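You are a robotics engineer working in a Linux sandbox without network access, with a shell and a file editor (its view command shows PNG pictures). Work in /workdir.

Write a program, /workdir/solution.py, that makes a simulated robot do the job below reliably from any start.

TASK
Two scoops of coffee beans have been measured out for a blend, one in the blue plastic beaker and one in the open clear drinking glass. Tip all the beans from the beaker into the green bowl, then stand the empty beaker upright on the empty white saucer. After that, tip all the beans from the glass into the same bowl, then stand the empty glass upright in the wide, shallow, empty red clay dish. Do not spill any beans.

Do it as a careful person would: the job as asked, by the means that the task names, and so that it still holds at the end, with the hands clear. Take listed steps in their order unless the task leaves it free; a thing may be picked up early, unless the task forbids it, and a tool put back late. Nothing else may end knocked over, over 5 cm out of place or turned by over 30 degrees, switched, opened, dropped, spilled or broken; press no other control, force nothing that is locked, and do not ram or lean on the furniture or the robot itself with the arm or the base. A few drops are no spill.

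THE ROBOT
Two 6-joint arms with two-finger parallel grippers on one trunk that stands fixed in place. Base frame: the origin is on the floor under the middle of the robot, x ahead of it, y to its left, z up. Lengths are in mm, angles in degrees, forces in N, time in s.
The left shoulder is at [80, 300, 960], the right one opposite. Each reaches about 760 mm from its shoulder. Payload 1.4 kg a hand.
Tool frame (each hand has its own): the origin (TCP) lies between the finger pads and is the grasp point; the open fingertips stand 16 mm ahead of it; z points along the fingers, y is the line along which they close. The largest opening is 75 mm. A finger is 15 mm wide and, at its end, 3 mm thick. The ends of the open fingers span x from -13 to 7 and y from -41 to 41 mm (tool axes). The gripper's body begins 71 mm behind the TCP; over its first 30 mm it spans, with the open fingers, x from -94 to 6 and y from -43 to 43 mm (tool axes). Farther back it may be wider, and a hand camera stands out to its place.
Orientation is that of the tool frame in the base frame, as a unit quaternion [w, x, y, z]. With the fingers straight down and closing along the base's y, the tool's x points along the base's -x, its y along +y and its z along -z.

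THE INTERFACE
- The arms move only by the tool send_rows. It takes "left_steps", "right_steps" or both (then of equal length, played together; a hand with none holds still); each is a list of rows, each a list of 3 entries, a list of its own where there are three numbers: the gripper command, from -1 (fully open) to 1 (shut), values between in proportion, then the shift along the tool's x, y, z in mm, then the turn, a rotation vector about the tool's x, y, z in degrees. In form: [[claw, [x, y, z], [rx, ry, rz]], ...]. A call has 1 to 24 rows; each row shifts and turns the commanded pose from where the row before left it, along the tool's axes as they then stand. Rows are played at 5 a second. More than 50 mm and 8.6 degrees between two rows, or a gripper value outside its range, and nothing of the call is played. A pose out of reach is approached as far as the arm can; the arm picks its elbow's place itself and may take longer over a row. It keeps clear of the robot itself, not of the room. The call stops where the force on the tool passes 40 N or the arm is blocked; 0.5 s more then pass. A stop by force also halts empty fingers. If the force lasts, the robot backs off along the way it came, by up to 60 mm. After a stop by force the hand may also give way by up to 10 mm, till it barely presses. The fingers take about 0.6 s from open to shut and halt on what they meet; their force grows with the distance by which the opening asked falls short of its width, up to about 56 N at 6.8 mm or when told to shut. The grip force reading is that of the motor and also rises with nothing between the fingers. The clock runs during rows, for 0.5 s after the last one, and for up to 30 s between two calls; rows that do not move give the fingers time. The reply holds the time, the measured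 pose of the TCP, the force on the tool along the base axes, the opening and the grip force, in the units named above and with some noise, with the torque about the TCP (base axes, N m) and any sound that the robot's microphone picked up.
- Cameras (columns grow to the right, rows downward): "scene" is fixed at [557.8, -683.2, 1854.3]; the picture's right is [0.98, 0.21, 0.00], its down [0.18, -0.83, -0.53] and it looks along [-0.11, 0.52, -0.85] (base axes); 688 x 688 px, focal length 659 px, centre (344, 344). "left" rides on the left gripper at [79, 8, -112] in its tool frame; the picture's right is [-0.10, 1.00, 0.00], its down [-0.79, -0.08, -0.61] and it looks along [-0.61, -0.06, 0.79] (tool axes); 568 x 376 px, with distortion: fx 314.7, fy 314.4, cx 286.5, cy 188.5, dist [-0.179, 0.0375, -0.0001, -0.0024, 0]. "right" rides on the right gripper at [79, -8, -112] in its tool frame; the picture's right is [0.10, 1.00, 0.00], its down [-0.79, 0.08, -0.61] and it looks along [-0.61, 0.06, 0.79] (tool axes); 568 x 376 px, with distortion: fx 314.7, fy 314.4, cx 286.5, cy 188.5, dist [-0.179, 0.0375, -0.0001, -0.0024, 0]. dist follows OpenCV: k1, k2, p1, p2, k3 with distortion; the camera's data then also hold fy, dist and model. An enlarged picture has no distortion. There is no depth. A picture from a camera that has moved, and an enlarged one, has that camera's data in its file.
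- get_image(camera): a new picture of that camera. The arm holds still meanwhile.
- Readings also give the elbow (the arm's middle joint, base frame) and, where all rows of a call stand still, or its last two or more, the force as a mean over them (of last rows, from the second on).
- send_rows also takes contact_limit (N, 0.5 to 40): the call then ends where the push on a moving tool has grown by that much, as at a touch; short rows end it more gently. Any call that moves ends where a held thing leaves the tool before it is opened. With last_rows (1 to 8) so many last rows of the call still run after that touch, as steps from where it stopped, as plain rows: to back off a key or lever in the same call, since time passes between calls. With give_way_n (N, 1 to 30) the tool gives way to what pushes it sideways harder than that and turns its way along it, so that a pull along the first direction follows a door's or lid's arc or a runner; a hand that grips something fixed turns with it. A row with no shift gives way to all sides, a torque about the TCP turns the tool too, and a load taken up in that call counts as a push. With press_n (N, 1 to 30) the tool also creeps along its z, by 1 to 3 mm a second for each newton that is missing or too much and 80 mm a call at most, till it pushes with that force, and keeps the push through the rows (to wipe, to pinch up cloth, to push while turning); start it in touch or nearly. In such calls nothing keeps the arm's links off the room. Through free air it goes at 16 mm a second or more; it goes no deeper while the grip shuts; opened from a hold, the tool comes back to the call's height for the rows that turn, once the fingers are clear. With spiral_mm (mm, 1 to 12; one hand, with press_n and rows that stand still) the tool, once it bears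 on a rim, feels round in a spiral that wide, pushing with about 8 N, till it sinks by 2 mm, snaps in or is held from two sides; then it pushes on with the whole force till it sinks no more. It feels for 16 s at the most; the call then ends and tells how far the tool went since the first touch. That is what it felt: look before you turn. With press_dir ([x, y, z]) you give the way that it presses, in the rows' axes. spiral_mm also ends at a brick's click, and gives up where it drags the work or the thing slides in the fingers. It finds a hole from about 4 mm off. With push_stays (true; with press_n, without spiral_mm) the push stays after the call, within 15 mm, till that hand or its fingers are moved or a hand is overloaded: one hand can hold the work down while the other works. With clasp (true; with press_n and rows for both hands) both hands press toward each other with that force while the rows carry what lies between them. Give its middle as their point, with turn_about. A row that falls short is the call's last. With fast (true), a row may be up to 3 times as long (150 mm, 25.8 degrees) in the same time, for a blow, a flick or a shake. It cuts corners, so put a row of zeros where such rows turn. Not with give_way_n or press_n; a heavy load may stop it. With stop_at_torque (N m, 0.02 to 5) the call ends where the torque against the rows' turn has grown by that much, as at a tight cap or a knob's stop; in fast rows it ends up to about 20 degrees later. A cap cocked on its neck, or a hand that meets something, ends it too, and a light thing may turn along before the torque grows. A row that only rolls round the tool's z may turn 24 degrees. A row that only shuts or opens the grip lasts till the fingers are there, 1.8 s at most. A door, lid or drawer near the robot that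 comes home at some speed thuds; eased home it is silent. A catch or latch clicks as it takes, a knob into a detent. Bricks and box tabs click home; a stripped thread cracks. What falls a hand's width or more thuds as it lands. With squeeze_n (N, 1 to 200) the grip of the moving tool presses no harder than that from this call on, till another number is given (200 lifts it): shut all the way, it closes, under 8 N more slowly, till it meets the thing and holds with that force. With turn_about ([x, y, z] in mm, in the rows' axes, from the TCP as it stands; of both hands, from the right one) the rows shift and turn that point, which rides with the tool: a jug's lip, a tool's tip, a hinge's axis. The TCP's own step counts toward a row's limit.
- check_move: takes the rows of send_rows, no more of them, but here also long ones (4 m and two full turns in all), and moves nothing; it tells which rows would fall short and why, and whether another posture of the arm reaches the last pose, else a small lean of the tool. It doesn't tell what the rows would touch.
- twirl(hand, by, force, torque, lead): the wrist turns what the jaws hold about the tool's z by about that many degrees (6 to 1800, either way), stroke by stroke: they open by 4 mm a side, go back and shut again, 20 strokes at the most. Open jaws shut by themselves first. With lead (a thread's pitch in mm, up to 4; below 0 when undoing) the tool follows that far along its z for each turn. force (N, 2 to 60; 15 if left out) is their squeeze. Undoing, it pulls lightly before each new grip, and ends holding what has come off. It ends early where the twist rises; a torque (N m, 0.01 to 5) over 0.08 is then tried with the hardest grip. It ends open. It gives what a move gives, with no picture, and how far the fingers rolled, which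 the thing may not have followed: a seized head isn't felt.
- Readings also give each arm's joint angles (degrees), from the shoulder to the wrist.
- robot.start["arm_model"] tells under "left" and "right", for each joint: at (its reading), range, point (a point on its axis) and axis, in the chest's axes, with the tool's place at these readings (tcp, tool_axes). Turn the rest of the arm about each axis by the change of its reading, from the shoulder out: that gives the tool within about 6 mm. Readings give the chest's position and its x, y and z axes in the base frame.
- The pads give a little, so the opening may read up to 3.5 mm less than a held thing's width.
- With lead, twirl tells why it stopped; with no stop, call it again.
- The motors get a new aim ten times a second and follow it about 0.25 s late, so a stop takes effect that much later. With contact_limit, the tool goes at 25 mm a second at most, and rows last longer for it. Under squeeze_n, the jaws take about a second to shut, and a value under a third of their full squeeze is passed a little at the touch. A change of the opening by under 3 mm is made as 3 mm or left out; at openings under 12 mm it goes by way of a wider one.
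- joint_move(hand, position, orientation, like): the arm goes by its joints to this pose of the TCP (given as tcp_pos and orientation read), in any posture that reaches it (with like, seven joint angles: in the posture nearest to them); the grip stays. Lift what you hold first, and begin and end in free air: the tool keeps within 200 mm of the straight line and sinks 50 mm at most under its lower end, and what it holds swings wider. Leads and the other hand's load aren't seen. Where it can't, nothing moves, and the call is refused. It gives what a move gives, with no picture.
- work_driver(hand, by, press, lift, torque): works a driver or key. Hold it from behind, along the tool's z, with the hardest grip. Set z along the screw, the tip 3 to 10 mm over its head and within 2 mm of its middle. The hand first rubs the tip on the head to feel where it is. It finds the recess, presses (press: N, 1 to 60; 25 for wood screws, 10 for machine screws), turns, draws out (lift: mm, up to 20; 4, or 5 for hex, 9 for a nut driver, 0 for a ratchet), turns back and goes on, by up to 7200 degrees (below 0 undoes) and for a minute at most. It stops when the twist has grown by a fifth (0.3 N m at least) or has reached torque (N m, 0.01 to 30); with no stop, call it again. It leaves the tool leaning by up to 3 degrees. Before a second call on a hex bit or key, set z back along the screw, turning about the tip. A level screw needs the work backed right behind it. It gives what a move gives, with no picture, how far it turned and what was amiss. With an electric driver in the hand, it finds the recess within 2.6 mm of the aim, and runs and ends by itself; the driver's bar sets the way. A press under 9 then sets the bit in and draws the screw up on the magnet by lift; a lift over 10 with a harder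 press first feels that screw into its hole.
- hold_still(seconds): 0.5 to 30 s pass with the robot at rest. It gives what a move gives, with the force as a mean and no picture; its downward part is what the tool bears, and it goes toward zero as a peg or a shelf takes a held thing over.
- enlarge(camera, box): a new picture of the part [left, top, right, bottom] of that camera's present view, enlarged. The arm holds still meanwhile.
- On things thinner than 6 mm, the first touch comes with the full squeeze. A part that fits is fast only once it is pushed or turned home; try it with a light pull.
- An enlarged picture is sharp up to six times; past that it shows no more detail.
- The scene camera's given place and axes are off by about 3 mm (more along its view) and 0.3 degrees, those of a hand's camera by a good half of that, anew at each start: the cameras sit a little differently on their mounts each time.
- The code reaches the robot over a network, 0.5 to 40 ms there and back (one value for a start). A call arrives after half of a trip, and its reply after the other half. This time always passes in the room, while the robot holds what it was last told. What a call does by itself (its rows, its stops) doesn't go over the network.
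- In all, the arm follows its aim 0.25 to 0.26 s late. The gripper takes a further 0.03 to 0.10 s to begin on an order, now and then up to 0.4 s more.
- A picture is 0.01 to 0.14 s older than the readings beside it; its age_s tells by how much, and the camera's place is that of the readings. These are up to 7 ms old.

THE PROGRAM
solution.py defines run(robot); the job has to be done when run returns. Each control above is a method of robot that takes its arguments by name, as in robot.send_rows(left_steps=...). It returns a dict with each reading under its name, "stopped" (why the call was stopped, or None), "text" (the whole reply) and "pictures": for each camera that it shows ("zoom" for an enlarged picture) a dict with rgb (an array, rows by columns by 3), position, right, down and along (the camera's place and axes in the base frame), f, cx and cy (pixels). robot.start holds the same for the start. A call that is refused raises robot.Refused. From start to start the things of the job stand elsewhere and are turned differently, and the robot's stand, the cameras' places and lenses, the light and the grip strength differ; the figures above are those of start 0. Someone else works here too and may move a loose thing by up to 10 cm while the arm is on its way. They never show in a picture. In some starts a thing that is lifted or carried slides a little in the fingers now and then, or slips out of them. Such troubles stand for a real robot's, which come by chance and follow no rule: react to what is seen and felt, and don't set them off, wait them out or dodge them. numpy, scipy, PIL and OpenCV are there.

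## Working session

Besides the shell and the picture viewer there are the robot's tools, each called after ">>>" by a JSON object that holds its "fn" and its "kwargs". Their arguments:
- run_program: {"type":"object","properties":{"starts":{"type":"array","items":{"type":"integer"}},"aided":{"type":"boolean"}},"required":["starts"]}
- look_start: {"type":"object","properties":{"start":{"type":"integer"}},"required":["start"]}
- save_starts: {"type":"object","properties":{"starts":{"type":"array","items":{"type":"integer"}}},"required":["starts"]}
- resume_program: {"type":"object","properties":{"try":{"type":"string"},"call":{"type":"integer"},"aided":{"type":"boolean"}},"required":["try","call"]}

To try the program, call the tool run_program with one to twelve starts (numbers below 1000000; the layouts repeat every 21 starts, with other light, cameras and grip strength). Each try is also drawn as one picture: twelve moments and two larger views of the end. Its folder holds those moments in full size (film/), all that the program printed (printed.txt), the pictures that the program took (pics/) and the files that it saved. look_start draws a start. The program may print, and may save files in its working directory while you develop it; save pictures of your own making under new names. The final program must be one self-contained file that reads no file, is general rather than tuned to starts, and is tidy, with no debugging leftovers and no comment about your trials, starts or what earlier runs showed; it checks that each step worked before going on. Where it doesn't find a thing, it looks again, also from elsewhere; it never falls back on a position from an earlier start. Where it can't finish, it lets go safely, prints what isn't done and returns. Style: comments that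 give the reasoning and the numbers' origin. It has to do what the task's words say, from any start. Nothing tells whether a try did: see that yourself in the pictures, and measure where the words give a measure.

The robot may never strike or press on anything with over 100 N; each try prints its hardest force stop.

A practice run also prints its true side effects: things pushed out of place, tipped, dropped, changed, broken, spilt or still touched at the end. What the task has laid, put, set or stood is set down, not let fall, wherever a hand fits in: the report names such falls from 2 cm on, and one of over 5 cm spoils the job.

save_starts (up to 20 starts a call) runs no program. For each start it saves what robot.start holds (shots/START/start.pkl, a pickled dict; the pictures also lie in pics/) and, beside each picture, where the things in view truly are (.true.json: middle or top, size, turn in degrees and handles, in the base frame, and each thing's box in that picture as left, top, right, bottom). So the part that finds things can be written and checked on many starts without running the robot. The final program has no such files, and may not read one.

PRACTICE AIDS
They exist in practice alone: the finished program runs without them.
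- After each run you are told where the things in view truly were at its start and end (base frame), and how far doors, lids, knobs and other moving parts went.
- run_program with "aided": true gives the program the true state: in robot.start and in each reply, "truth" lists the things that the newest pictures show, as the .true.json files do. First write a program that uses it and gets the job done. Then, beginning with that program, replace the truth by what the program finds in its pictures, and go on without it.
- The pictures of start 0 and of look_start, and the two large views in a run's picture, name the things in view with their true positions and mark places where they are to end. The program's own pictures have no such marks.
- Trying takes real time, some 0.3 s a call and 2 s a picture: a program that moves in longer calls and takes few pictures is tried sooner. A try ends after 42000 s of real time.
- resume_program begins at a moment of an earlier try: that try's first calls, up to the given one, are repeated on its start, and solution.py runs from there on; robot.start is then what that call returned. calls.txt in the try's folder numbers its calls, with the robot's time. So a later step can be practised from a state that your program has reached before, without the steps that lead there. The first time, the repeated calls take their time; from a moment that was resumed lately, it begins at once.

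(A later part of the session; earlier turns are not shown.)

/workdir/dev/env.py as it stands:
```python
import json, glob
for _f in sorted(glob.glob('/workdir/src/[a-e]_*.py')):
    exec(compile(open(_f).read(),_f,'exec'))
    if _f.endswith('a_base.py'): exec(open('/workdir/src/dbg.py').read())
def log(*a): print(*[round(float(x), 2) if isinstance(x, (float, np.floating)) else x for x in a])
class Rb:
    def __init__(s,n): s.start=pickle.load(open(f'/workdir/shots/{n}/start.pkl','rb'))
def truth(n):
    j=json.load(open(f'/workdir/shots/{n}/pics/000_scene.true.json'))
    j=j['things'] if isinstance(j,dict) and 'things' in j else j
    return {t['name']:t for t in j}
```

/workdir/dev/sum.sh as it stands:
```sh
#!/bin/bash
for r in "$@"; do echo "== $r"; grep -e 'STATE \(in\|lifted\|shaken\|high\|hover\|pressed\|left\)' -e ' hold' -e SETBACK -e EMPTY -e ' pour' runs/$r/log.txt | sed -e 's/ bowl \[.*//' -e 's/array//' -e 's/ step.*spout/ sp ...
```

```bash
cd /workdir && python3 dev/spill.py 011_start38 011_start42 011_start43 011_start45 011_start49 011_start50 011_start52 011_start58; dev/sum.sh 011_start50
```

```text
011_start38 1 candidates
011_start42 3 candidates
011_start43 1 candidates
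011_start45 3 candidates
011_start49 0 candidates
011_start50 1 candidates
011_start52 2 candidates
011_start58 5 candidates
== 011_start50
STATE in (([ 4.2, -0.5, 7.8]), 0, [580.0, 214.0, 945.0], [900.0, 990.0]) believed None 0.0
 hold beaker [43.3 0.8 25.4] 28.06 rating 0.69
STATE lifted (([3.9, 1.8, 4.9]), 18, [557.0, 219.0, 1107.0], [1051.0, 1162.0]) believed [3.6 0. 4.3] 18.57
 pour 60.9 to 125 spout -65,-50,-45,-45,-45 rise 64,19,35,46,55
 hold beaker [40.6 0. 30.4] 32.06 rating 0.71
 pour 66.72 to 120 spout -65,-50,-45,-45,-45 rise 64,20,39,49,54
 hold beaker [36.6 -0.8 28.3] 33.06 rating 0.71
 pour 68.27 to 120 spout -65,-50,-45,-50,-50 rise 64,22,39,51,56
 hold beaker [36.6 -0.8 28.3] 33.06 rating 0.73
STATE shaken (([-1.8, -2.7, 6.1]), 121, [616.0, 26.0, 1078.0], [1022.0, 1135.0]) believed [-1.1 0. 3.8] 120.06
 hold beaker [36.6 -0.8 29.8] 33.06 rating 0.76
EMPTY? beaker 0.34 77.0 visible 0.28
STATE high (([ 1.3, -1.4, 5. ]), 4, [686.0, 131.0, 1008.0], [960.0, 1056.0]) believed [-1.1 0. 5.3] 5.36
 hold beaker [38.4 -0.8 27.6] 32.06 rating 0.69
STATE hover (([ 0.5, -1.3, 5.3]), 0, [690.0, 132.0, 967.0], [922.0, 1012.0]) believed [0.3 0. 3.7] 0.89
STATE pressed (([ 0.4, -2.1, 5. ]), 1, [691.0, 132.0, 950.0], [905.0, 996.0]) believed [0.3 0. 3.7] 0.4
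STATE left (([-22.9, 3.2, 64.5]), 0, [690.0, 133.0, 950.0], [905.0, 995.0]) believed None 0.0
STATE in (([ 4.8, -0.2, 8.3]), 0, [565.0, -166.0, 945.0], [900.0, 990.0]) believed None 0.0
 hold glass [40.6 0. 33.9] 33.05 rating 0.59
STATE lifted (([ 4.9, -1.6, 9. ]), 20, [543.0, -172.0, 1108.0], [1053.0, 1163.0]) believed [2.9 0. 9.4] 24.6
 pour 50.58 to 130 spout 60,40,30,30,25 rise 70,13,28,39,50
 hold glass [42.6 0.8 30.3] 28.05 rating 0.62
 pour 38.62 to 135 spout 50,40,30,25,35 rise 58,13,19,26,56
 hold glass [40.8 0.8 33.2] 30.05 rating 0.66
STATE shaken (([ 3.8, -1.1, 8.2]), 135, [597.0, -59.0, 1094.0], [1028.0, 1159.0]) believed [ 1.8 0. 10.7] 133.45
 hold glass [41. 0.8 32.5] 33.05 rating 0.72
EMPTY? glass 0.67 77.0 visible 0.52
STATE high (([6.2, 0.8, 8.2]), 1, [700.0, -213.0, 1003.0], [958.0, 1049.0]) believed [3.2 0. 8. ] 4.91
 hold glass [35. 0. 35.3] 33.05 rating 0.63
STATE high (([6.5, 1.1, 7.8]), 1, [695.0, -213.0, 1002.0], [956.0, 1048.0]) believed [-2.8 0. 10.7] 5.67
STATE hover (([5.1, 0.9, 6.3]), 4, [696.0, -213.0, 961.0], [913.0, 1009.0]) believed [-2.8 0. 10.7] 1.61
STATE pressed (([4.8, 0.7, 6.7]), 5, [698.0, -213.0, 951.0], [903.0, 999.0]) believed [-2.8 0. 10.7] 1.02
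STATE left (([-19.1, 6.7, 65.8]), 0, [694.0, -212.0, 949.0], [904.0, 994.0]) believed None 0.0
```

```bash
cd /workdir && cat src/a_base.py src/b_vision.py
```

```text
"""Tip the beans from the beaker and the glass into the bowl, and stand each cup in its place.

The scene camera finds the things by their outlines. The arms' readings can be centimetres off,
so each hand is calibrated against the scene camera through the granite's speckle, which both
cameras see. A cup is taken from the side and poured by rolling the wrist about the cup's lip.
Lengths are in mm and angles in degrees, in the base frame as the scene camera sees it.
"""
import copy
import itertools
from collections import namedtuple

import cv2
import numpy as np
from scipy.optimize import least_squares
from scipy.spatial.distance import cdist
from scipy.spatial.transform import Rotation

UP = np.array([0.0, 0.0, 1.0])
COUNTER = 900.0  # height of the worktop


class Trouble(Exception):
    """The job cannot go on."""


class Setback(Trouble):
    """A step did not work, but may after a fresh look."""


# ---------------------------------------------------------------- geometry

def unit(v):
    return v / np.linalg.norm(v, axis=-1, keepdims=True)


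def rot(vector):
    """Rotation matrices from rotation vectors."""
    vector = np.asarray(vector, float)
    flat = Rotation.from_rotvec(vector.reshape(-1, 3), degrees=True).as_matrix()
    return flat.reshape(vector.shape + (3,))


def about(axis, angle):
    return rot(np.asarray(angle, float)[..., None] * axis)


def rotvec(matrix):
    return Rotation.from_matrix(matrix).as_rotvec(degrees=True)


def apply(matrix, v):
    return np.einsum('...ij,...j->...i', matrix, v)


def angle_about(axis, a, b):
    """The signed turn about axis that takes the direction a to b."""
    return np.degrees(np.arctan2(np.cross(a, b) @ axis, (a * b).sum(-1) - (a @ axis) * (b @ axis)))


def angle_between(a, b):
    return np.degrees(np.arccos(np.clip((unit(a) * unit(b)).sum(-1), -1, 1)))


def heading(azimuth):
    return about(UP, azimuth)[..., 0]


def azimuth_of(v):
    return np.degrees(np.arctan2(v[..., 1], v[..., 0]))


def hand_axes(azimuth, pitch):
    """Tool axes with the fingers pitched below the level and the camera underneath them.
    The last joint's range rules out the camera on top."""
    return about(UP, azimuth) @ about(np.array([0.0, 1.0, 0.0]), 90 + np.asarray(pitch))


# ---------------------------------------------------------------- pictures

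class View:
    """A picture with its camera: place p and axes R (right, down, along)."""

    def __init__(self, picture):
        self.rgb = np.ascontiguousarray(picture['rgb'])
        self.size = np.array(self.rgb.shape[1::-1])
        self.p = np.array(picture['position'], float)
        axes = np.column_stack([picture['right'], picture['down'], picture['along']])
        self.R = Rotation.from_matrix(axes).as_matrix()
        self.f = np.array([picture['f'], picture.get('fy', picture['f'])])
        self.centre = np.array([picture['cx'], picture['cy']]) - 0.5  # to pixel indices
        self.dist = np.array(picture.get('dist', np.zeros(5)), float)

    def placed(self, p, R):
        other = copy.copy(self)
        other.p, other.R = p, R
        return other

    def _distort(self, xy):
        if not self.dist.any():
            return xy
        k1, k2, p1, p2, k3 = self.dist
        x, y = np.clip(xy[..., 0], -3, 3), np.clip(xy[..., 1], -3, 3)
        r2 = x * x + y * y
        gain = 1 + r2 * (k1 + r2 * (k2 + r2 * k3))
        return np.stack([x * gain + 2 * p1 * x * y + p2 * (r2 + 2 * x * x),
                         y * gain + 2 * p2 * x * y + p1 * (r2 + 2 * y * y)], -1)

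    def project(self, points):
        local = (points - self.p) @ self.R
        xy = local[..., :2] / np.maximum(local[..., 2:], 1e-3)
        return self._distort(xy) * self.f + self.centre

    def rays(self, pixels):
        xy = seen = (pixels - self.centre) / self.f
        for _ in range(12):
            xy = xy + seen - self._distort(xy)
        return np.concatenate([xy, np.ones_like(xy[..., :1])], -1) @ self.R.T

    def on_counter(self, pixels):
        rays = self.rays(pixels)
        return self.p + rays * (COUNTER - self.p[2]) / np.minimum(rays[..., 2:], -1e-6)

    def inside(self, pixels):
        return ((pixels > 2) & (pixels < self.size - 3)).all(-1)

    def scale(self, point):
        """Pixels per mm at a point."""
        return self.f[0] / max((point - self.p) @ self.R[:, 2], 50.0)


def sample(image, pixels):
    """An image's values at an array of pixels; 0 outside it."""
    flat = np.clip(pixels, -1e4, 1e4).astype(np.float32).reshape(-1, 2)
    block = np.resize(flat, (len(flat) // 1024 + 1, 1024, 2))  # OpenCV takes no long lists
    values = cv2.remap(image, block, None, cv2.INTER_LINEAR).reshape((-1,) + image.shape[2:])
    return values[:len(flat)].reshape(pixels.shape[:-1] + image.shape[2:])


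def blur(image, sigma):
    return cv2.GaussianBlur(image, (0, 0), sigma)


def grey(rgb):
    return cv2.cvtColor(rgb, cv2.COLOR_RGB2GRAY).astype(np.float32)


def speckle(image):
    """The fine pattern of a grey picture, freed of lighting and contrast."""
    detail = blur(image, 0.9) - blur(image, 4)
    return detail / np.sqrt(blur(detail * detail, 6) + 4)


class CounterMap:
    """The granite's pattern from above, made of scene pictures; a hand camera is located on it."""
    CORNER = np.array([300.0, -750.0])  # with CELLS, covers all that the hands' cameras see well
    CELLS = (560, 1000)
    STEP = 1.5  # the speckles are 5 to 10 mm across
    HALF = 14  # half of a matched patch in pixels: a dozen speckles

    def __init__(self, views):
        x, y = np.meshgrid(*(c + self.STEP * np.arange(n) for c, n in zip(self.CORNER, self.CELLS)))
        points = np.stack([x, y, np.full_like(x, COUNTER)], -1)
        self.image = np.zeros(x.shape, np.float32)  # 0 stands for unseen
        for view in views:
            pixels = view.project(points)
            seen = view.inside(pixels)
            self.image[seen] = sample(grey(view.rgb), pixels)[seen] + 1

    def _matches(self, view, pattern, reach):
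        """Points of the counter, and the pixels at which they really show."""
        half, (width, height) = self.HALF, view.size
        points = view.on_counter(np.stack(np.meshgrid(np.arange(width), np.arange(height)), -1))
        drawn = sample(self.image, (points[..., :2] - self.CORNER) / self.STEP)
        # Seen flatter than about 13 degrees the pattern is smeared.
        usable = (drawn > 0) & (np.linalg.norm(points - view.p, axis=-1) < 4.5 * (view.p[2] - COUNTER))
        usable = cv2.erode(usable.astype(np.uint8), np.ones((half + 1, half + 1), np.uint8))
        drawn, padded = speckle(drawn), np.pad(pattern, reach)
        found = []
        for y, x in itertools.product(range(half, height - half, half), range(half, width - half, half)):
            if not usable[y, x]:
                continue
            patch = drawn[y - half:y + half + 1, x - half:x + half + 1]
            window = padded[y - half:y + half + 1 + 2 * reach, x - half:x + half + 1 + 2 * reach]
            likeness = cv2.matchTemplate(window, patch, cv2.TM_CCOEFF_NORMED)
            _, best, _, (i, j) = cv2.minMaxLoc(likeness)
            if best > 0.45 and 0 < i < 2 * reach and 0 < j < 2 * reach:
                du, dv = ((c - a) / (4 * b - 2 * a - 2 * c + 1e-9)
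                          for a, b, c in (likeness[j, i - 1:i + 2], likeness[j - 1:j + 2, i]))
                found.append([*points[y, x], x + i - reach + du, y + j - reach + dv])
        return np.hsplit(np.reshape(found, (-1, 5)), [3])

    def locate(self, view, reach):
        """The view at its true pose with that pose's covariance, or None. The view's given pose
        may be wrong by reach pixels."""
        pattern = speckle(grey(view.rgb))
        for window, tolerance in ((reach, 4), (10, 2), (4, 1)):
            points, pixels = self._matches(view, pattern, window)
            if len(points) < 20:
                return None
            flat = (view.rays(pixels) @ view.R)[:, :2] * view.f
            _, agree = cv2.findHomography(points[:, :2], flat, cv2.RANSAC, tolerance, maxIters=20000)
            if agree is None or agree.sum() < 20:  # overlapping patches agree by chance up to a dozen
                return None
            points, pixels = points[agree.ravel() > 0], pixels[agree.ravel() > 0]

            def shifted(x, view=view):
                return view.placed(view.p + x[:3], rot(x[3:]) @ view.R)

            fit = least_squares(lambda x: np.r_[(shifted(x).project(points) - pixels).ravel(), x / 30],
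                                np.zeros(6), loss='soft_l1', f_scale=0.5)
            view = shifted(fit.x)
        return view, np.linalg.inv(fit.jac.T @ fit.jac) * 0.6 ** 2  # 0.6 pixels of matching noise



# ---------------------------------------------------------------- the things

def rings(*circles):
    """Spots on level circles, each given by its radius and height."""
    return np.vstack([radius * heading(np.arange(0, 360, 30)) + height * UP for radius, height in circles])


def grid(*axes):
    return np.stack(np.meshgrid(*axes, indexing='ij'), -1).reshape(-1, len(axes))


class Thing:
    """A round thing of the job: its profile (radius and height, from foot to rim), the height of
    its floor, spots that show a colour, and more such spots that tell it from its look-alikes."""

    def __init__(self, name, profile, floor, colour, mark=None):
        self.name, self.profile, self.floor = name, profile, floor
        self.colour, self.mark = colour, mark or colour
        self.radius, self.height = profile[-1]

    def outline(self, foot, axis, eye):
        """Points on the edges seen from eye, for a whole array of placings, and the stretch of edge
        that each point stands for (none where the thing itself hides it)."""
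        foot, axis = (a[:, None] for a in np.broadcast_arrays(foot, axis))
        above = ((eye - foot) * axis).sum(-1, keepdims=True)
        near = eye - foot - above * axis
        away = np.linalg.norm(near, axis=-1, keepdims=True) + 1e-6
        near = near / away
        side = np.cross(axis, near)
        points, stretches, grazing = [], [], []
        for (r0, h0), (r1, h1) in zip(self.profile, self.profile[1:]):
            slope = (r1 - r0) / (h1 - h0)
            cos = np.clip((r0 + slope * (above - h0)) / away, -1, 1)  # where sight grazes this cone
            grazing.append(cos)
            h = np.arange(h0 + 2.0, h1, 4)[:, None]
            for sin in np.sqrt(1 - cos ** 2), -np.sqrt(1 - cos ** 2):
                out = cos * near + sin * side
                points.append(foot + (r0 + slope * (h - h0)) * out + h * axis)
                stretches.append(4 * (axis + slope * out) * (sin != 0) * np.ones_like(h))
        cos, sin, _ = heading(np.arange(0, 360, 7.5)).T[..., None]
        for (r, h), limit, facing in (self.profile[0], grazing[0], -1), (self.profile[-1], grazing[-1], 1):
            points.append(foot + r * (cos * near + sin * side) + h * axis)
            shown = (cos > limit) | (facing * (above - h) > 0)
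            stretches.append(np.radians(7.5) * r * (cos * side - sin * near) * shown)
        return np.concatenate(points, 1), np.concatenate(stretches, 1)


# The sizes are measured in enlarged pictures. The glass has no colour but that of its beans. A gold
# band tells the saucer from a white bowl, and a plain floor the dish from those that hold food.
BEAKER = Thing('beaker', [(27, 0), (32, 90)], 3, ('blue', rings((24, 40), (27, 80))))
GLASS = Thing('glass', [(29, 0), (34, 90)], 10, ('beans', rings((8, 16), (17, 22))),
              ('clear', rings((8, 95), (17, 95))))
BOWL = Thing('bowl', [(36, 0), (50, 12), (66, 35), (75, 75)], 5, ('green', rings((62, 55), (68, 70))))
SAUCER = Thing('saucer', [(35, 0), (59.5, 15)], 5, ('white', rings((25, 5), (46, 10))),
               ('gold', rings((57, 15), (58, 15))))
DISH = Thing('dish', [(62, 0), (68, 36)], 4, ('red', rings((40, 20), (59, 26))),
             ('plain', rings((12, 4), (26, 4), (40, 4))))
THINGS = BEAKER, BOWL, SAUCER, DISH, GLASS


class Clues:
    """The edges and colours of a picture at the scale of a place in it. free is 1 for the pixels
    that nothing known hides."""

    def __init__(self, view, place, free):
        self.view, self.px, self.free = view, view.scale(place), free
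        image = blur(np.sqrt(view.rgb.astype(np.float32)) * 16, 0.8)  # the root evens out shadows
        gx, gy = cv2.Sobel(image, -1, 1, 0) / 8, cv2.Sobel(image, -1, 0, 1) / 8
        # An edge counts by how far it stands out from its surroundings and from the cameras' grain,
        # so the faint rim of the glass weighs about as much as a bold one.
        self.energy = (gx * gx + gy * gy).sum(-1)
        norm = self.energy + blur(self.energy, 3 * self.px) + 4
        self.edges = np.dstack([(gx * gx - gy * gy).sum(-1), (2 * gx * gy).sum(-1)]) / norm[..., None]

    def edge_support(self, thing, foot, axis, soft):
        """For each placing, the length of its outline that edges bear out within about soft mm,
        and the length in view."""
        points, stretches = thing.outline(foot, axis, self.view.p)
        pixels = self.view.project(points)
        tx, ty = np.moveaxis(self.view.project(points + stretches / 10) - pixels, -1, 0) * 10 / self.px
        length = np.hypot(tx, ty) + 1e-6
        edges = sample(blur(self.edges, soft * self.px), pixels)
        along = (edges[..., 0] * (ty * ty - tx * tx) - 2 * edges[..., 1] * tx * ty) / length ** 2
        length = length * sample(self.free, pixels)
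        return (np.minimum(along / 0.3, 1) * length).sum(-1), length.sum(-1)  # a clean edge gives 0.3

    def tinted(self, colour):
        """The pixels of a colour, with room for any cast, shade and gloss."""
        rgb = blur(self.view.rgb.astype(np.float32), 1.2) / 255
        hue, saturation, value = np.moveaxis(cv2.cvtColor(rgb, cv2.COLOR_RGB2HSV), -1, 0)
        blue = (abs(hue - 190) < 30) & (saturation > 0.22)
        # Granite varies by a quarter of its brightness, and by a tenth or more behind glass.
        mean = blur(value, 4 * self.px)
        mottle = np.sqrt(blur((value - mean) ** 2, 3 * self.px)) / (mean + 0.03)
        return {'blue': blue,
                'green': (abs(hue - 78) < 22) & (saturation > 0.45),
                'red': ((hue < 23) | (hue > 350)) & (saturation > 0.25),
                'white': (saturation < 0.25) & (value > 0.45),
                'gold': (abs(hue - 48) < 25) & (saturation > 0.2) & (value > 0.55),
                'beans': ~blue & (saturation < 0.45) & (value < 0.55) & ((mottle < 0.14) | (mean < 0.2)),
                'clear': (mottle > 0.07) | (saturation > 0.45),
                'plain': blur(self.energy, 1.5 * self.px) * self.px ** 2 < 40}[colour]

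    def colour_share(self, foot, colour, spots):
        """For each upright placing, the share of the spots in view that show the colour."""
        pixels = self.view.project(foot[..., None, :] + spots)
        free = sample(self.free, pixels)
        shown = sample(self.tinted(colour).astype(np.float32), pixels) * free
        return (shown.sum(-1) + 0.5) / (free.sum(-1) + 1)

    def fit(self, thing, around, reach):
        """The best upright placing near a given one, with its edge support."""
        for span, step, soft in (reach, 2.0, 1.2), (2.0, 0.5, 0.7):
            feet = around + grid(*[np.arange(-span, span + 0.1, step)] * 2, [0])
            borne, seen = self.edge_support(thing, feet, UP, soft)
            best = np.argmax(borne / (seen + 50))
            around = feet[best]
        return around, borne[best], seen[best]
```

```bash
cd /workdir && cat src/c_arm.py
```

```text
# ---------------------------------------------------------------- the arms

JOINTS = [0, 1, 3, 4, 5, 6]  # the third of the seven listed joints is a dummy
SHOULDER = np.array([0.0, 1, 0, 0, 0, 0])
OPEN, SHUT = -1.0, 1.0
CRUISE = COUNTER + 125  # above the tallest things within reach: the cups and a jar of 108 mm


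class Held(namedtuple('Held', 'cup foot pitch')):
    """A cup in the hand: its foot in the tool frame, and the hand's pitch at which it is upright."""

    @property
    def axes(self):
        """The cup's axes (ahead, sideways, up) in the tool frame, as rows."""
        return hand_axes(0, self.pitch)

    @property
    def firm(self):
        """Whether the pads lie across the cup's middle and under its rim, at a workable pitch."""
        ahead, _, up = self.axes @ self.foot
        return ahead < 13 and -up < self.cup.height - 24 and 17 < self.pitch < 50


def hand_balls(opening):
    """The gripper as balls (x, y, z, radius) in the tool frame, measured in pictures of it. Each
    finger is a wedge that widens from its tip to a base of 100 by 28 mm."""
    corners = (-89, 5, -53, 6), (-89, 23, -53, 6), (-58, 19, -52, 10), (-28, 19, -53, 10), (1, 23, -55, 6)
    finger = np.linspace((-3, 0, 10, 7), corners, 7).reshape(-1, 4)[4:] + [0, opening / 2, 0, 0]
    slide = grid([-83, -57, -31, -5], [-45, -15, 15, 45], [-70], [14])
    motor = grid([-44], [0], [-105, -130, -155], [31])
    stalk = grid([0, 20, 40, 60], [0], [-116], [12])
    camera = grid([87], [-8, 8], [-122], [18])
    return np.vstack([finger, finger * [1, -1, 1, 1], slide, (-78, 0, -95, 18), motor, stalk, camera])


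class Chain:
    """An arm's nominal kinematics. Both directions take whole arrays of postures or poses."""

    def __init__(self, start, side):
        model = start['arm_model'][side]
        chest, origin = np.array(start['chest axes']), np.array(start['chest position'])
        self.at = np.array(model['at'])[JOINTS]
        self.low, self.high = np.array(model['range'])[JOINTS].T
        self.points = np.array(model['point'])[JOINTS] @ chest + origin
        self.axes = unit(np.array(model['axis'])[JOINTS] @ chest)
        self.tcp = np.array(model['tcp']) @ chest + origin
        self.R = Rotation.from_matrix((np.array(model['tool_axes']) @ chest).T).as_matrix()
        # The last two axes cross in the wrist point.
        self.wrist = self.points[5] + self.axes[5] * ((self.points[4] - self.points[5]) @ self.axes[5])

    def forward(self, q):
        """The TCP, the tool's axes and the joints' places."""
        R, shift, places = np.eye(3), np.zeros(q.shape[:-1] + (3,)), []
        for i, (point, axis) in enumerate(zip(self.points, self.axes)):
            places.append(apply(R, point) + shift)
            R = R @ about(axis, q[..., i] - self.at[i])
            shift = places[-1] - apply(R, point)
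        return apply(R, self.tcp) + shift, R @ self.R, np.stack(places, -2)

    def inverse(self, p, R):
        """The elbow-up posture; the elbow comes out straight where the pose is too far away."""
        base, shoulder, elbow, knuckle = self.points[:4]
        hinge, last = self.axes[1], self.axes[5] * np.sign(self.axes[5] @ self.R[:, 2])
        turn = R @ self.R.T
        wrist = p + apply(turn, self.wrist - self.tcp)
        swing = angle_about(self.axes[0], self.wrist - base, wrist - base)
        undo = about(self.axes[0], -swing)
        wrist, turn = base + apply(undo, wrist - base), undo @ turn
        pitch = angle_about(hinge, last, apply(turn, last))
        span = wrist - apply(about(hinge, pitch), self.wrist - knuckle) - shoulder
        upper, fore = np.linalg.norm(elbow - shoulder), np.linalg.norm(knuckle - elbow)
        bend = np.arccos(np.clip(((span ** 2).sum(-1) - upper ** 2 - fore ** 2) / (2 * upper * fore), -1, 1))
        lift = (angle_about(hinge, elbow - shoulder, span)
                - np.degrees(np.arctan2(fore * np.sin(bend), upper + fore * np.cos(bend))))
        bend = np.degrees(bend) - angle_about(hinge, elbow - shoulder, knuckle - elbow)
        turn = about(hinge, -pitch) @ turn
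        yaw = angle_about(self.axes[4], last, apply(turn, last))
        turn = about(self.axes[4], -yaw) @ turn
        roll = angle_about(self.axes[5], self.R[:, 0], apply(turn, self.R[:, 0]))
        return self.at + np.stack([swing, lift, bend, pitch - lift - bend, yaw, roll], -1)


class Arm:
    """One arm: what its readings truly mean, and its moves. Postures are joint readings; poses
    are true ones."""
    # What is calibrated, with its usual value and spread as measured with the hands' cameras:
    # six joint offsets, a shift and a tilt of the whole arm, the sag of two wrist joints under
    # a level hand, and a shift and a turn of the camera on its mount.
    USUAL = np.r_[np.zeros(11), 1.1, 0.5, np.zeros(6)]
    SPREAD = np.array([0.5, 0.5, 0.5, 4, 4, 4, 20, 10, 10, 0.5, 0.5, 0.4, 0.3, 1.7, 1.7, 1.7, 0.17, 0.17, 0.17])
    # How far each joint trails its command through friction, a little under what the readings show.
    FRICTION = np.array([0.15, 0.55, 0.15, 0.35, 0.2, 0.15])
    LEFT_OVER = np.diag([0.8, 0.8, 0.8, 0.15, 0.15, 0.15]) ** 2  # what this model leaves unexplained

    def __init__(self, robot, side):
        self.robot, self.side = robot, side
        self.chain = Chain(robot.start, side)
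        self.reading = robot.start
        self.claw, self.held = OPEN, None
        self.goal = self.q  # the posture that is wanted
        self.droop = np.zeros(6)  # how far the load holds each joint short of its command
        self.sense = np.zeros(6)  # the way that each joint last went
        self.errors = self.USUAL.copy()
        self.sightings = []
        self.aim = self.chain.forward(self.q)[:2]  # the pose last commanded, as it would be read
        camera = View(robot.start['pictures'][side])
        self.mount = (camera.p - self.aim[0]) @ self.aim[1], self.aim[1].T @ camera.R

    @property
    def q(self):
        return np.array(self.reading[self.side + '_joint angles'])[JOINTS]

    @property
    def opening(self):
        return self.reading[self.side + '_opening']

    def _sag(self, q, errors):
        """The hand's weight bends the two wrist joints by its lever about each."""
        _, R, places = self.chain.forward(q)
        hinge = apply(about(self.chain.axes[0], q[..., 0] - self.chain.at[0]), self.chain.axes[1])
        yaw_axis = apply(R @ self.chain.R.T @ about(self.chain.axes[5], self.chain.at[5] - q[..., 5]),
                         self.chain.axes[4])
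        moment = np.cross(UP, R[..., 2])
        sag = np.zeros(q.shape)
        sag[..., 3] = errors[11] * (moment * hinge).sum(-1)
        sag[..., 4] = errors[12] * (moment * yaw_axis).sum(-1)
        return sag

    def pose(self, q=None, errors=None):
        """The true TCP, tool axes and joint places in a posture (the present one by default)."""
        q = self.q if q is None else q
        errors = self.errors if errors is None else errors
        p, R, places = self.chain.forward(q + errors[:6] + self._sag(q, errors))
        tilt, base = rot([*errors[9:11], 0]), self.chain.points[0]
        shift = base - tilt @ base + errors[6:9]
        return p @ tilt.T + shift, tilt @ R, places @ tilt.T + shift

    def posture(self, p, R):
        """The posture that truly gives a pose, and its slack to the arm's limits in degrees."""
        tilt, base = rot([*self.errors[9:11], 0]), self.chain.points[0]
        q = self.chain.inverse((p - base - self.errors[6:9]) @ tilt + base, tilt.T @ R) - self.errors[:6]
        q = q - self._sag(q, self.errors)
        slack = np.minimum(q - self.chain.low, self.chain.high - q).min(-1)
        # The elbow is straight at 14 degrees, and near that a millimetre of reach costs it degrees.
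        elbow = np.minimum(q[..., 2], self.chain.inverse(p, R)[..., 2] + 5)
        return q, np.minimum(slack, (elbow - 28) / 2.5)

    def body(self, q, bare=False):
        """The centres and radii of balls that cover the wrist, the hand and (unless bare) its cup."""
        p, R, places = self.pose(q)
        balls = hand_balls(self.opening if self.held else 75)
        if self.held and not bare:
            spots = np.vstack([rings(*self.held.cup.profile), 30 * UP, 58 * UP])
            radii = np.r_[np.ones(len(spots) - 2), 29, 31]
            balls = np.vstack([balls, np.c_[self.held.foot + spots @ self.held.axes, radii]])
        centres = p[..., None, :] + balls[:, :3] @ np.swapaxes(R, -1, -2)
        return np.concatenate([centres, places[..., 3:, :]], -2), np.r_[balls[:, 3], 42, 42, 36]

    def shadow(self, sought=None):
        """Balls that cover the whole arm as it stands, and its cup unless that is what is sought."""
        centres, radii = self.body(self.q, bare=self.held and self.held.cup is sought)
        places = self.pose()[2]
        links = np.linspace(places[1:5], places[2:6], 8).reshape(-1, 3)
        return np.vstack([centres, links]), np.r_[radii, np.tile([50, 60, 45, 40], 8)]

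    def on_cup(self, spots):
        """Where spots of the held cup are, given from its foot."""
        p, R, _ = self.pose()
        return p + (self.held.foot + spots @ self.held.axes) @ R.T

    def _camera(self, q, errors):
        p, R, _ = self.pose(q, errors)
        return p + apply(R, self.mount[0] + errors[13:16]), R @ rot(errors[16:19]) @ self.mount[1]

    def place_view(self, view):
        """A picture of this hand's camera, put at the camera's true pose."""
        return view.placed(*self._camera(self.q, self.errors))

    def look(self, counter):
        """A new picture of this hand's camera. Where it shows enough granite, the calibration is
        renewed with it."""
        view = View(self.robot.get_image(camera=self.side)['pictures'][self.side])
        # Uncalibrated, the picture is up to 12 degrees or 70 pixels from where it is expected.
        located = counter.locate(self.place_view(view), 20 if self.sightings else 75)
        if located:
            was = self.place_view(view); log('  sight', self.side, self.q, 'innov', located[0].p - was.p, rotvec(located[0].R @ was.R.T), 'sd', np.sqrt(np.diag(located[1])))  #DBG
            weight = np.linalg.inv(np.linalg.cholesky(located[1] + self.LEFT_OVER))
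            self.sightings.append((self.q, located[0].p, located[0].R, weight))
            q, seen_p, seen_R, weights = map(np.array, zip(*self.sightings))

            def misfit(errors):
                p, R = self._camera(q, errors)
                off = np.hstack([seen_p - p, rotvec(seen_R @ R.transpose(0, 2, 1))])
                return np.r_[apply(weights, off).ravel(), (errors - self.USUAL) / self.SPREAD]

            self.errors = least_squares(misfit, self.errors, x_scale=self.SPREAD, loss='soft_l1', f_scale=3).x
        else: log('  sight', self.side, self.q, 'FAILED')  #DBG
        return self.place_view(view)

    def _rows_to(self, q):
        """The row for a posture (several if it is too far), aimed past it by what friction and
        load will take."""
        self.sense = np.clip(self.sense + (q - self.goal) / 0.1, -1, 1)
        self.goal = q
        command = q + self.droop + self.FRICTION * self.sense
        p, R, _ = self.chain.forward(np.clip(command, self.chain.low + 0.5, self.chain.high - 0.5))
        shift, turn = (p - self.aim[0]) @ self.aim[1], rotvec(self.aim[1].T @ R)
        self.aim = p, R
        n = int(max(np.linalg.norm(shift) / 45, np.linalg.norm(turn) / 8)) + 1
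        return [[self.claw, (shift @ rot(turn * i / n) / n).tolist(), (turn / n).tolist()] for i in range(n)]

    def send(self, postures, **options):
        """Command postures, one a row."""
        pending = [row for q in postures for row in self._rows_to(q)]
        while pending:
            rows, pending = pending[:24], pending[24:]
            self.reading = self.robot.send_rows(**{self.side + '_steps': rows}, **options)
            log('   ', self.side[0], 't', self.reading['clock'], 'n', len(rows), 'at', self.pose()[0], 'miss', self.pose()[0] - self.pose(self.goal)[0], self.q - self.goal, 'q', self.q, 'droop', self.droop, 'F', self.reading[self.side + '_ft_force'], 'op', self.opening, self.reading['stopped'] or '', [l for l in self.reading['text'].split('\n') if not l.startswith(('left_', 'right_', 'chest', 'clock', 'left joints', 'right joints'))] or '')  #DBG
            if self.held and self.opening < 40:  # the cups are at least 54 mm wide
                name, self.held, self.droop = self.held.cup.name, None, np.zeros(6)
                why = f'the {name} slipped out of the fingers'
            else:
                why = self.reading['stopped']
            if self.reading['stopped']:
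                self.goal, self.aim = self.q, self.chain.forward(self.q)[:2]
            if why:
                raise Setback(why)

    def play(self, postures, mm=22.0, degrees=6.0):
        """Go through postures by the joints, by at most so many mm and degrees a row."""
        q = np.vstack([self.goal, postures])
        q = np.vstack([np.linspace(a, b, 10, endpoint=False) for a, b in zip(q, q[1:])] + [q[-1]])
        p, R, _ = self.chain.forward(q)
        cost = np.maximum(np.linalg.norm(np.diff(p, axis=0), axis=1) / mm,
                          np.linalg.norm(rotvec(R[1:] @ R[:-1].transpose(0, 2, 1)), axis=1) / degrees)
        along = np.r_[0, np.cumsum(cost + 1e-9)]
        # Shorter rows at both ends keep the soft arm from swinging.
        rows = np.cumsum(np.r_[0.3, 0.7, np.ones(max(0, int(np.ceil(along[-1])) - 2)), 0.7, 0.3])
        self.send(np.column_stack([np.interp(rows * along[-1] / rows[-1], along, joint) for joint in q.T]))

    def settle(self, rounds=3):
        """Learn the droop from what the joints still lack, and make up for it."""
        for _ in range(rounds):
            (p, R, _), (p_goal, R_goal, _) = self.pose(), self.pose(self.goal)
            if np.linalg.norm((p - p_goal) / [2, 2, 4]) < 1 and np.linalg.norm(rotvec(R @ R_goal.T)) < 0.8:
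                return  # the joints' sticking allows no better, least of all in height
            lack = self.goal - self.q
            lack[abs(lack) < [0.12, 0.2, 0.2, 0.3, 0.25, 0.4]] = 0  # about 1.5 mm at the cup
            # A joint that has to turn back gets much of what it lacks with the friction's change.
            droop = self.droop + lack * np.where(lack * self.sense < 0, 0.6, 0.85)
            if abs(droop).max() > 7:  # twice what the full glass causes
                raise Setback('the arm bears on something')
            self.droop, self.sense = droop, np.where(lack, np.sign(lack), self.sense)
            self.send([self.goal])

    def line(self, p, R, mm=8.0):
        """Go straight to a pose."""
        p0, R0, _ = self.pose(self.goal)
        part = np.linspace(0, 1, 9)[1:, None]
        self.play(self.posture(p0 + part * (p - p0), rot(part * rotvec(R @ R0.T)) @ R0)[0], mm)

    def lifted(self, q, mm):
        """A posture with the hand raised by the shoulder alone. That is always within reach, and
        as the shoulder is level with the cups, the hand goes straight up and down there."""
        p, _, places = self.pose(q)
        return q - SHOULDER * np.degrees(mm / np.linalg.norm(p - places[..., 1, :], axis=-1, keepdims=True))

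    def cruising(self, q):
        """A posture lifted until the hand and its cup are above everything on the counter."""
        options = self.lifted(q, np.arange(0, 250, 5)[:, None])
        centres, radii = self.body(options)
        return options[np.minimum((centres[..., 2] - radii).min(-1), CRUISE).argmax()]

    def travel(self, q):
        """Rise, and cross to above a posture."""
        self.play([self.cruising(on_way) for on_way in np.linspace(self.goal, q, 10)])

    def grip(self, claw, **options):
        self.claw = claw
        self.send([self.goal] * 3, **options)
```

```bash
cd /workdir && cat src/d_scene.py src/e_plan.py
```

```text
# ---------------------------------------------------------------- keeping track of the things

class Scene:
    """Where the things stand. An eye is a camera's name with its present view."""
    # The counter as far as the arms reach, and the middles of four pictures that cover it.
    AREA = grid(np.arange(390, 820, 3.0), np.arange(-570, 500, 3.0), [COUNTER])
    TILES = grid([600], [-440, -180, 80, 340], [COUNTER])

    def __init__(self, robot, arms):
        self.robot, self.arms = robot, arms
        self.overhead = 'scene', View(robot.get_image(camera='scene')['pictures']['scene'])
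        tiles = [self.zoom(self.overhead, middle, 260) for middle in self.TILES]
        self.counter = CounterMap([self.overhead[1], *tiles])
        # How blue the granite comes out serves as a gauge of the light.
        self.light = np.median([sample(view.rgb[..., 2], view.project(middle + rings((60, 0), (120, 0), (150, 0))))
                                for view, middle in zip(tiles, self.TILES)])
        self.places = {}  # the foot of each thing that stands
        self.emptied = set()
        self.doubted = set()

    def zoom(self, eye, point, half):
        """An enlarged picture that reaches half mm to each side of a point."""
        name, view = eye
        half = int(min(half * view.scale(point), view.size.min() / 2))
        u, v = np.clip(view.project(point), half, view.size - half).astype(int).tolist()
        zoom = View(self.robot.enlarge(camera=name, box=[u - half, v - half, u + half, v + half])['pictures']['zoom'])
        return zoom if eye is self.overhead else self.arms[name].place_view(zoom)

    def clues(self, view, thing, place):
        """A picture's clues to a thing, without what the arms and other things cover."""
        free = np.ones(view.rgb.shape[:2], np.float32)
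        for arm in self.arms.values():
            for centre, radius in zip(*arm.shadow(thing)):
                if (centre - view.p) @ view.R[:, 2] > max(3 * radius, 60):  # not those around the lens
                    cv2.circle(free, view.project(centre).astype(int).tolist(),
                               int((radius + 3) * view.scale(centre)), 0, -1)
        for other, foot in self.places.items():
            nearer = np.linalg.norm(foot - view.p) < np.linalg.norm(place - view.p)
            stacked = np.linalg.norm(foot - place) < 40
            if other is not thing and (other.height > thing.height if stacked else nearer):
                cv2.fillConvexPoly(free, cv2.convexHull(view.project(foot + rings(*other.profile)).astype(np.int32)), 0)
        return Clues(view, place, free)

    def _close_look(self, eye, thing, place):
        return self.clues(self.zoom(eye, place + thing.height / 2 * UP, 110), thing, place)

    def _standing_height(self, thing, feet):
        """Put placings on the floor of the saucer or the dish where they lie within one."""
        feet = feet.copy()
        for seat in {SAUCER, DISH} & set(self.places) - {thing}:
            feet[np.linalg.norm(feet - self.places[seat], axis=-1) < seat.radius - 20, 2] += seat.floor
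        return feet

    def search(self, eye, thing, near=None):
        """Look for a thing on the whole counter, or near a place. True if it was found."""
        self.places.pop(thing, None)
        colour = thing.mark if thing in self.emptied else thing.colour
        area = self.AREA if near is None else self.AREA[np.linalg.norm(self.AREA - near, axis=1) < 130]
        area, hints = self._standing_height(thing, area), [np.zeros((1, 4))]
        for middle in self.TILES if near is None else [near]:
            if not eye[1].inside(eye[1].project(area[np.linalg.norm(area - middle, axis=1) < 130])).any():
                continue
            clues = self.clues(self.zoom(eye, middle, 240), thing, middle)
            feet = area[clues.view.inside(clues.view.project(area))]
            share = clues.colour_share(feet, *colour)
            feet, share = feet[share > 0.5], share[share > 0.5]
            borne, seen = clues.edge_support(thing, feet, UP, 1.3)
            hints.append(np.c_[feet, share * borne / np.maximum(seen, 300)])
        hints, best = np.vstack(hints), 0.42  # the right things rate 0.5 or more, look-alikes under 0.4
        for _ in range(5):
            *hint, strength = hints[hints[:, 3].argmax()]
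            if strength < 0.2 or best > 0.7:
                break
            hints[np.linalg.norm(hints[:, :3] - hint, axis=1) < 40, 3] = 0
            clues = self._close_look(eye, thing, np.array(hint))
            foot, borne, seen = clues.fit(thing, np.array(hint), 8)
            rating = borne / max(seen, 250) * np.sqrt(clues.colour_share(foot, *colour)
                                                      * clues.colour_share(foot, *thing.mark))
            log('  search', eye[0], thing.name, foot, 'hint', strength, 'edge', borne / max(seen, 1), seen, 'rating', rating)  #DBG
            if rating > best:
                best, self.places[thing] = rating, foot
        return thing in self.places

    def in_place(self, thing, hand_view=None):
        """Whether a thing still stands where it stood; None if no camera can tell."""
        place = self.places[thing]
        # The fingers pass a cup by 4 mm; for the wider things a ninth of their radius does as well.
        looks = [(self._close_look(self.overhead, thing, place), thing.radius / 9)]
        if hand_view:  # it judges distance less well
            looks.append((self.clues(hand_view, thing, place), thing.radius / 9 + 4))
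        for clues, tolerance in looks:
            foot, borne, seen = clues.fit(thing, place, 14)
            log('  check', thing.name, tolerance, foot - place, 'edge', borne / max(seen, 1), seen, 'old', clues.fit(thing, place, 0)[1] / max(borne, 1))  #DBG
            # Chance edges bear out up to a third of a whole outline, and more of a short piece.
            # A short piece can also fit the rim's inner edge a little better than the outer one.
            if borne > 0.33 * seen + 45:
                return np.linalg.norm(foot - place) < tolerance or clues.fit(thing, place, 0)[1] > 0.85 * borne
            if seen > 200 and borne < 0.3 * seen:
                return False
        return None

    def verify(self, things, target=None, hand_view=None):
        """Make sure that nobody has moved things. A target that cannot be seen counts as moved, but
        only once: if it has stayed put, it will be just as hidden the next time."""
        for thing in things:
            stands = self.in_place(thing, hand_view if thing is target else None)
            if stands is None and thing is target and thing not in self.doubted:
                self.doubted.add(thing)
                raise Setback(f'the {thing.name} is out of sight')
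            if stands is not None and not stands:
                raise Setback(f'the {thing.name} has been moved')

    def hold_seen(self, arm, hand_view):
        """How the cup sits in the hand, by the hand's camera and the scene camera together. The
        flat fingers centre it, so it can only slide in their plane and swivel between them."""
        cup, foot, pitch = arm.held
        p, R, _ = arm.pose()
        cameras = (Clues(hand_view, p, np.ones(hand_view.rgb.shape[:2], np.float32)),
                   self.clues(self.zoom(self.overhead, p, 110), cup, p))
        keep(self, arm, 'holdh', cameras[0].view); keep(self, arm, 'holds', cameras[1].view)  #DBG
        coarse = grid(np.arange(-16, 51, 2.0), [0], np.arange(-10, 23, 2.0), np.arange(-24, 25, 4.0))
        fine = grid(*[np.arange(-1.5, 1.6, 0.75)] * 3, np.arange(-3, 3.1))
        # The scene camera's edges are taken softer, for the hand's own place is uncertain to it.
        for changes, softs in (coarse, (1.0, 1.5)), (fine, (0.6, 1.2)):
            feet = foot @ about(np.array([0.0, 1.0, 0.0]), changes[:, 3]) + changes[:, :3]
            axes = UP @ hand_axes(0, pitch + changes[:, 3])
            borne, seen = np.sum([clues.edge_support(cup, p + feet @ R.T, axes @ R.T, soft)
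                                  for clues, soft in zip(cameras, softs)], 0)
            # It takes clearly better edges to believe in a change.
            rating = borne / (seen + 50) - 0.006 * np.minimum(np.linalg.norm(changes, axis=1), 15)
            best = rating.argmax()
            foot, pitch = feet[best], pitch + changes[best, 3]
        log('  hold', cup.name, foot, pitch, 'rating', rating[best], 'was', arm.held.foot, arm.held.pitch)  #DBG
        return Held(cup, foot * [1, 0, 1], pitch) if rating[best] > 0.3 else arm.held

    def floor_seen(self, arm):
        """The held cup's floor by the scene camera, at two pixels a mm: how blue it is against the
        granite. Beans give back hardly any blue. What is hidden or no floor counts as bright."""
        cup = arm.held.cup
        spots = grid(*[np.arange(-32, 32, 0.5)] * 2, [cup.floor + 4]).reshape(128, 128, 3)
        middle = arm.on_cup(spots[64, 64])
        clues = self.clues(self.zoom(self.overhead, middle, 70), cup, middle)
        keep(self, arm, 'show', clues.view)  #DBG
        pixels = clues.view.project(arm.on_cup(spots))
        shown = (sample(clues.free, pixels) > 0.99) & (np.linalg.norm(spots[..., :2], axis=-1) < cup.radius - 3)
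        return np.where(shown, sample(clues.view.rgb[..., 2], pixels) / self.light, 1)


# ---------------------------------------------------------------- planning

STAND_OFF = 65.0  # this far back the fingertips pass the cup's rim by 20 mm
# Beans begin to fall at a tilt of 85 degrees and the last ones slide out by 122.
TILTS = np.r_[45:105:10, 105:136:5]
FLOW = np.interp(TILTS, [65, 95, 115, 135], [0, 1, 0.6, 0.1])


def rise_needed(arm, q, places, floor, margin):
    """How far the hand must rise from each posture to clear a level and the things by a margin."""
    centres, radii = arm.body(q)
    reach = radii + margin
    level = np.broadcast_to(floor + reach, centres.shape[:-1])
    for thing, foot in places.items():
        gap = np.linalg.norm(centres[..., :2] - foot[:2], axis=-1) - thing.radius
        gap = abs(gap) if thing is DISH else np.maximum(gap, 0)  # the fingers may dip into the dish
        over = foot[2] + thing.height + np.sqrt(np.maximum(reach ** 2 - gap ** 2, 0))
        level = np.where(gap < reach, np.maximum(level, over), level)
    return (level - centres[..., 2]).max(-1)


def strain(slack):
    """A cost that keeps the joints off their limits, where they could not make up for the droop."""
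    return np.where(slack > 1, np.maximum(7 - slack, 0) ** 2 / 3, np.inf)


def backed_off(p, R, distance):
    """The TCP drawn back from a cup, and a little up."""
    return p - distance * heading(azimuth_of(R[..., 2])) + distance / 6 * UP


def plan_reach(arm, foot, holds, places):
    """The hand's pose for taking or leaving a cup that stands at foot. holds lists ways of
    holding it, each with a cost. Straight out from the shoulder the arm is most exact."""
    probe = copy.copy(arm)
    probe.held = None
    turns = np.arange(-70, 71, 5)
    azimuths = azimuth_of(foot - arm.pose()[2][0]) + turns
    plans = []
    for cost, hold in holds:
        R = hand_axes(azimuths, hold.pitch)
        p = foot - R @ hold.foot
        q, slack = arm.posture(backed_off(p, R, np.linspace(0, STAND_OFF, 5)[:, None, None]), R)
        cost = cost + abs(turns) / 10 + strain(slack.min(0))
        for margin, penalty in (4, np.inf), (8, 10), (12, 4), (16, 1.5):
            cost[rise_needed(probe, q, places, COUNTER, margin).max(0) > 0] += penalty
        plans += zip(cost, p, R)
    cost, p, R = min(plans, key=lambda plan: plan[0])
    log('  reach', foot, 'cost', cost, 'turn', azimuth_of(R[:, 2]) - azimuths[14], 'pitch', np.degrees(np.arcsin(-R[2, 2])), 'height', p[2] - foot[2])  #DBG
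    if np.isinf(cost):
        raise Trouble(f'the hand has no room for the {holds[0][1].cup.name} at {foot[:2].round()}')
    return p, R


def plan_pour(arm, places, thorough):
    """A posture for each of the TILTS, with the cup's lip over the bowl.

    Free at each tilt are the hand's heading, the side of the cup that the beans leave by (spout;
    0 is the front), and a small pull toward the shoulder. The cheapest smooth sequence is taken."""
    cup, foot, pitch = arm.held
    outward = azimuth_of(places[BOWL] - arm.pose()[2][0])
    spouts = np.arange(25, 96, 5)
    turn, spout, pull = grid(np.arange(-100, 101, 5), np.r_[-spouts, spouts], [0, 10, 20]).T
    way, level = heading(outward + turn + spout), hand_axes(outward + turn, pitch)
    to_lip = level @ foot + cup.height * UP + cup.radius * way
    totals, paths, plans = np.zeros(1), arm.goal[None, None], []
    info = np.zeros((1, 1, 5))  #DBG
    for tilt, flow in zip(TILTS, FLOW):
        tip = rot(tilt * np.cross(UP, way))
        # The beans fly up to 45 mm, so the lip stays half of that short of the bowl's middle.
        lip = places[BOWL] - 22 * way - np.outer(pull + max(0, 75 - tilt), heading(outward))
        p, R = lip + BOWL.height * UP - apply(tip, to_lip), tip @ level
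        rise = np.full(len(p), 30.0)
        for _ in range(2):  # the wrist's posture changes as it rises
            q, slack = arm.posture(p + np.outer(rise, UP), R)
            # At 60 mm the hand also passes over the crockery that is no part of the job.
            rise[slack > -10] += rise_needed(arm, q[slack > -10], places, COUNTER + 60, 13)
        q, slack = arm.posture(p + np.outer(rise, UP), R)
        # Beyond a spout of 45 degrees the beans begin to run over the lower finger.
        cost = strain(slack) + flow * (rise / 10 + (np.maximum(abs(spout) - 45, 0) / 10) ** 2 + (pull / 12) ** 2)
        _i = np.c_[turn, spout, pull, rise, slack][np.isfinite(cost)]  #DBG
        q, cost = q[np.isfinite(cost)], cost[np.isfinite(cost)]
        if not len(q):
            break
        steps = cdist(q, paths[:, -1]) / 8
        links = totals + (steps / 4 if tilt == TILTS[0] else steps ** 2)
        totals = cost + links.min(1)
        paths = np.concatenate([paths[links.argmin(1)], q[:, None]], 1)
        info = np.concatenate([info[links.argmin(1)], _i[:, None]], 1)  #DBG
        if tilt >= 110:  # over a far bowl it is better to stop short and leave more to shaking
            shortfall = np.interp(tilt, [110, 115, 120, 135], [90, 50, 28, 0]) * (4 if thorough else 1)
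            plans.append((totals.min() + shortfall, paths[totals.argmin(), 1:]))
            plans[-1] += (info[totals.argmin(), 1:],)  #DBG
    if not plans:
        raise Trouble('the bowl is out of reach')
    _c, _q, _i = min(plans, key=lambda plan: plan[0]); log('  pour', _c, 'to', TILTS[len(_q) - 1], 'step', cdist(_q, _q).diagonal(1).max().round(), *[n + ' ' + ','.join('%d' % x for x in v) for n, v in zip(('turn', 'spout', 'pull', 'rise', 'slack'), _i[[0, 4, 6, min(8, len(_i) - 1), -1]].T)])  #DBG
    return min(plans, key=lambda plan: plan[0])[1]


def plan_showing(arm, eye):
    """A posture over the counter in which a camera at eye looks down the held cup's axis."""
    _, foot, pitch = arm.held
    base = arm.pose()[2][0] * [1, 1, 0]
    turn, inward, reach, askew = grid(np.arange(-60, 61, 10), np.arange(0, 61, 15), np.arange(300, 581, 40), [0, 6, 12, 25]).T
    azimuth = -np.sign(base[1]) * inward
    where = base + reach[:, None] * heading(azimuth) + (CRUISE + 30) * UP
    sight = unit(eye - where)
    R = rot(unit(np.cross(UP, sight)) * (angle_between(UP, sight) - askew)[:, None]) @ hand_axes(azimuth + turn, pitch)
    q, slack = arm.posture(where - R @ foot, R)
    # The elbow and the wrist must stay out of the line of sight, and granite is the best backdrop.
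    clear = np.linalg.norm(np.cross(arm.pose(q)[2][:, 2:4] - where[:, None], sight[:, None]), axis=-1).min(1)
    backdrop = where - sight * (CRUISE + 30 - COUNTER) / sight[:, 2:]
    cost = (strain(slack - 1) + np.maximum(100 - clear, 0) / 2 + np.maximum(abs(backdrop[:, 0] - 560) - 120, 0) / 10
            + 3 * askew + np.linalg.norm(q - arm.goal, axis=1) / 30)
    log('  show', cost.min(), turn[cost.argmin()], inward[cost.argmin()], reach[cost.argmin()], clear[cost.argmin()], backdrop[cost.argmin()], askew[cost.argmin()])  #DBG
    if np.isinf(cost.min()):
        raise Trouble(f'the {arm.held.cup.name} cannot be shown to the scene camera')
    return q[cost.argmin()]
```

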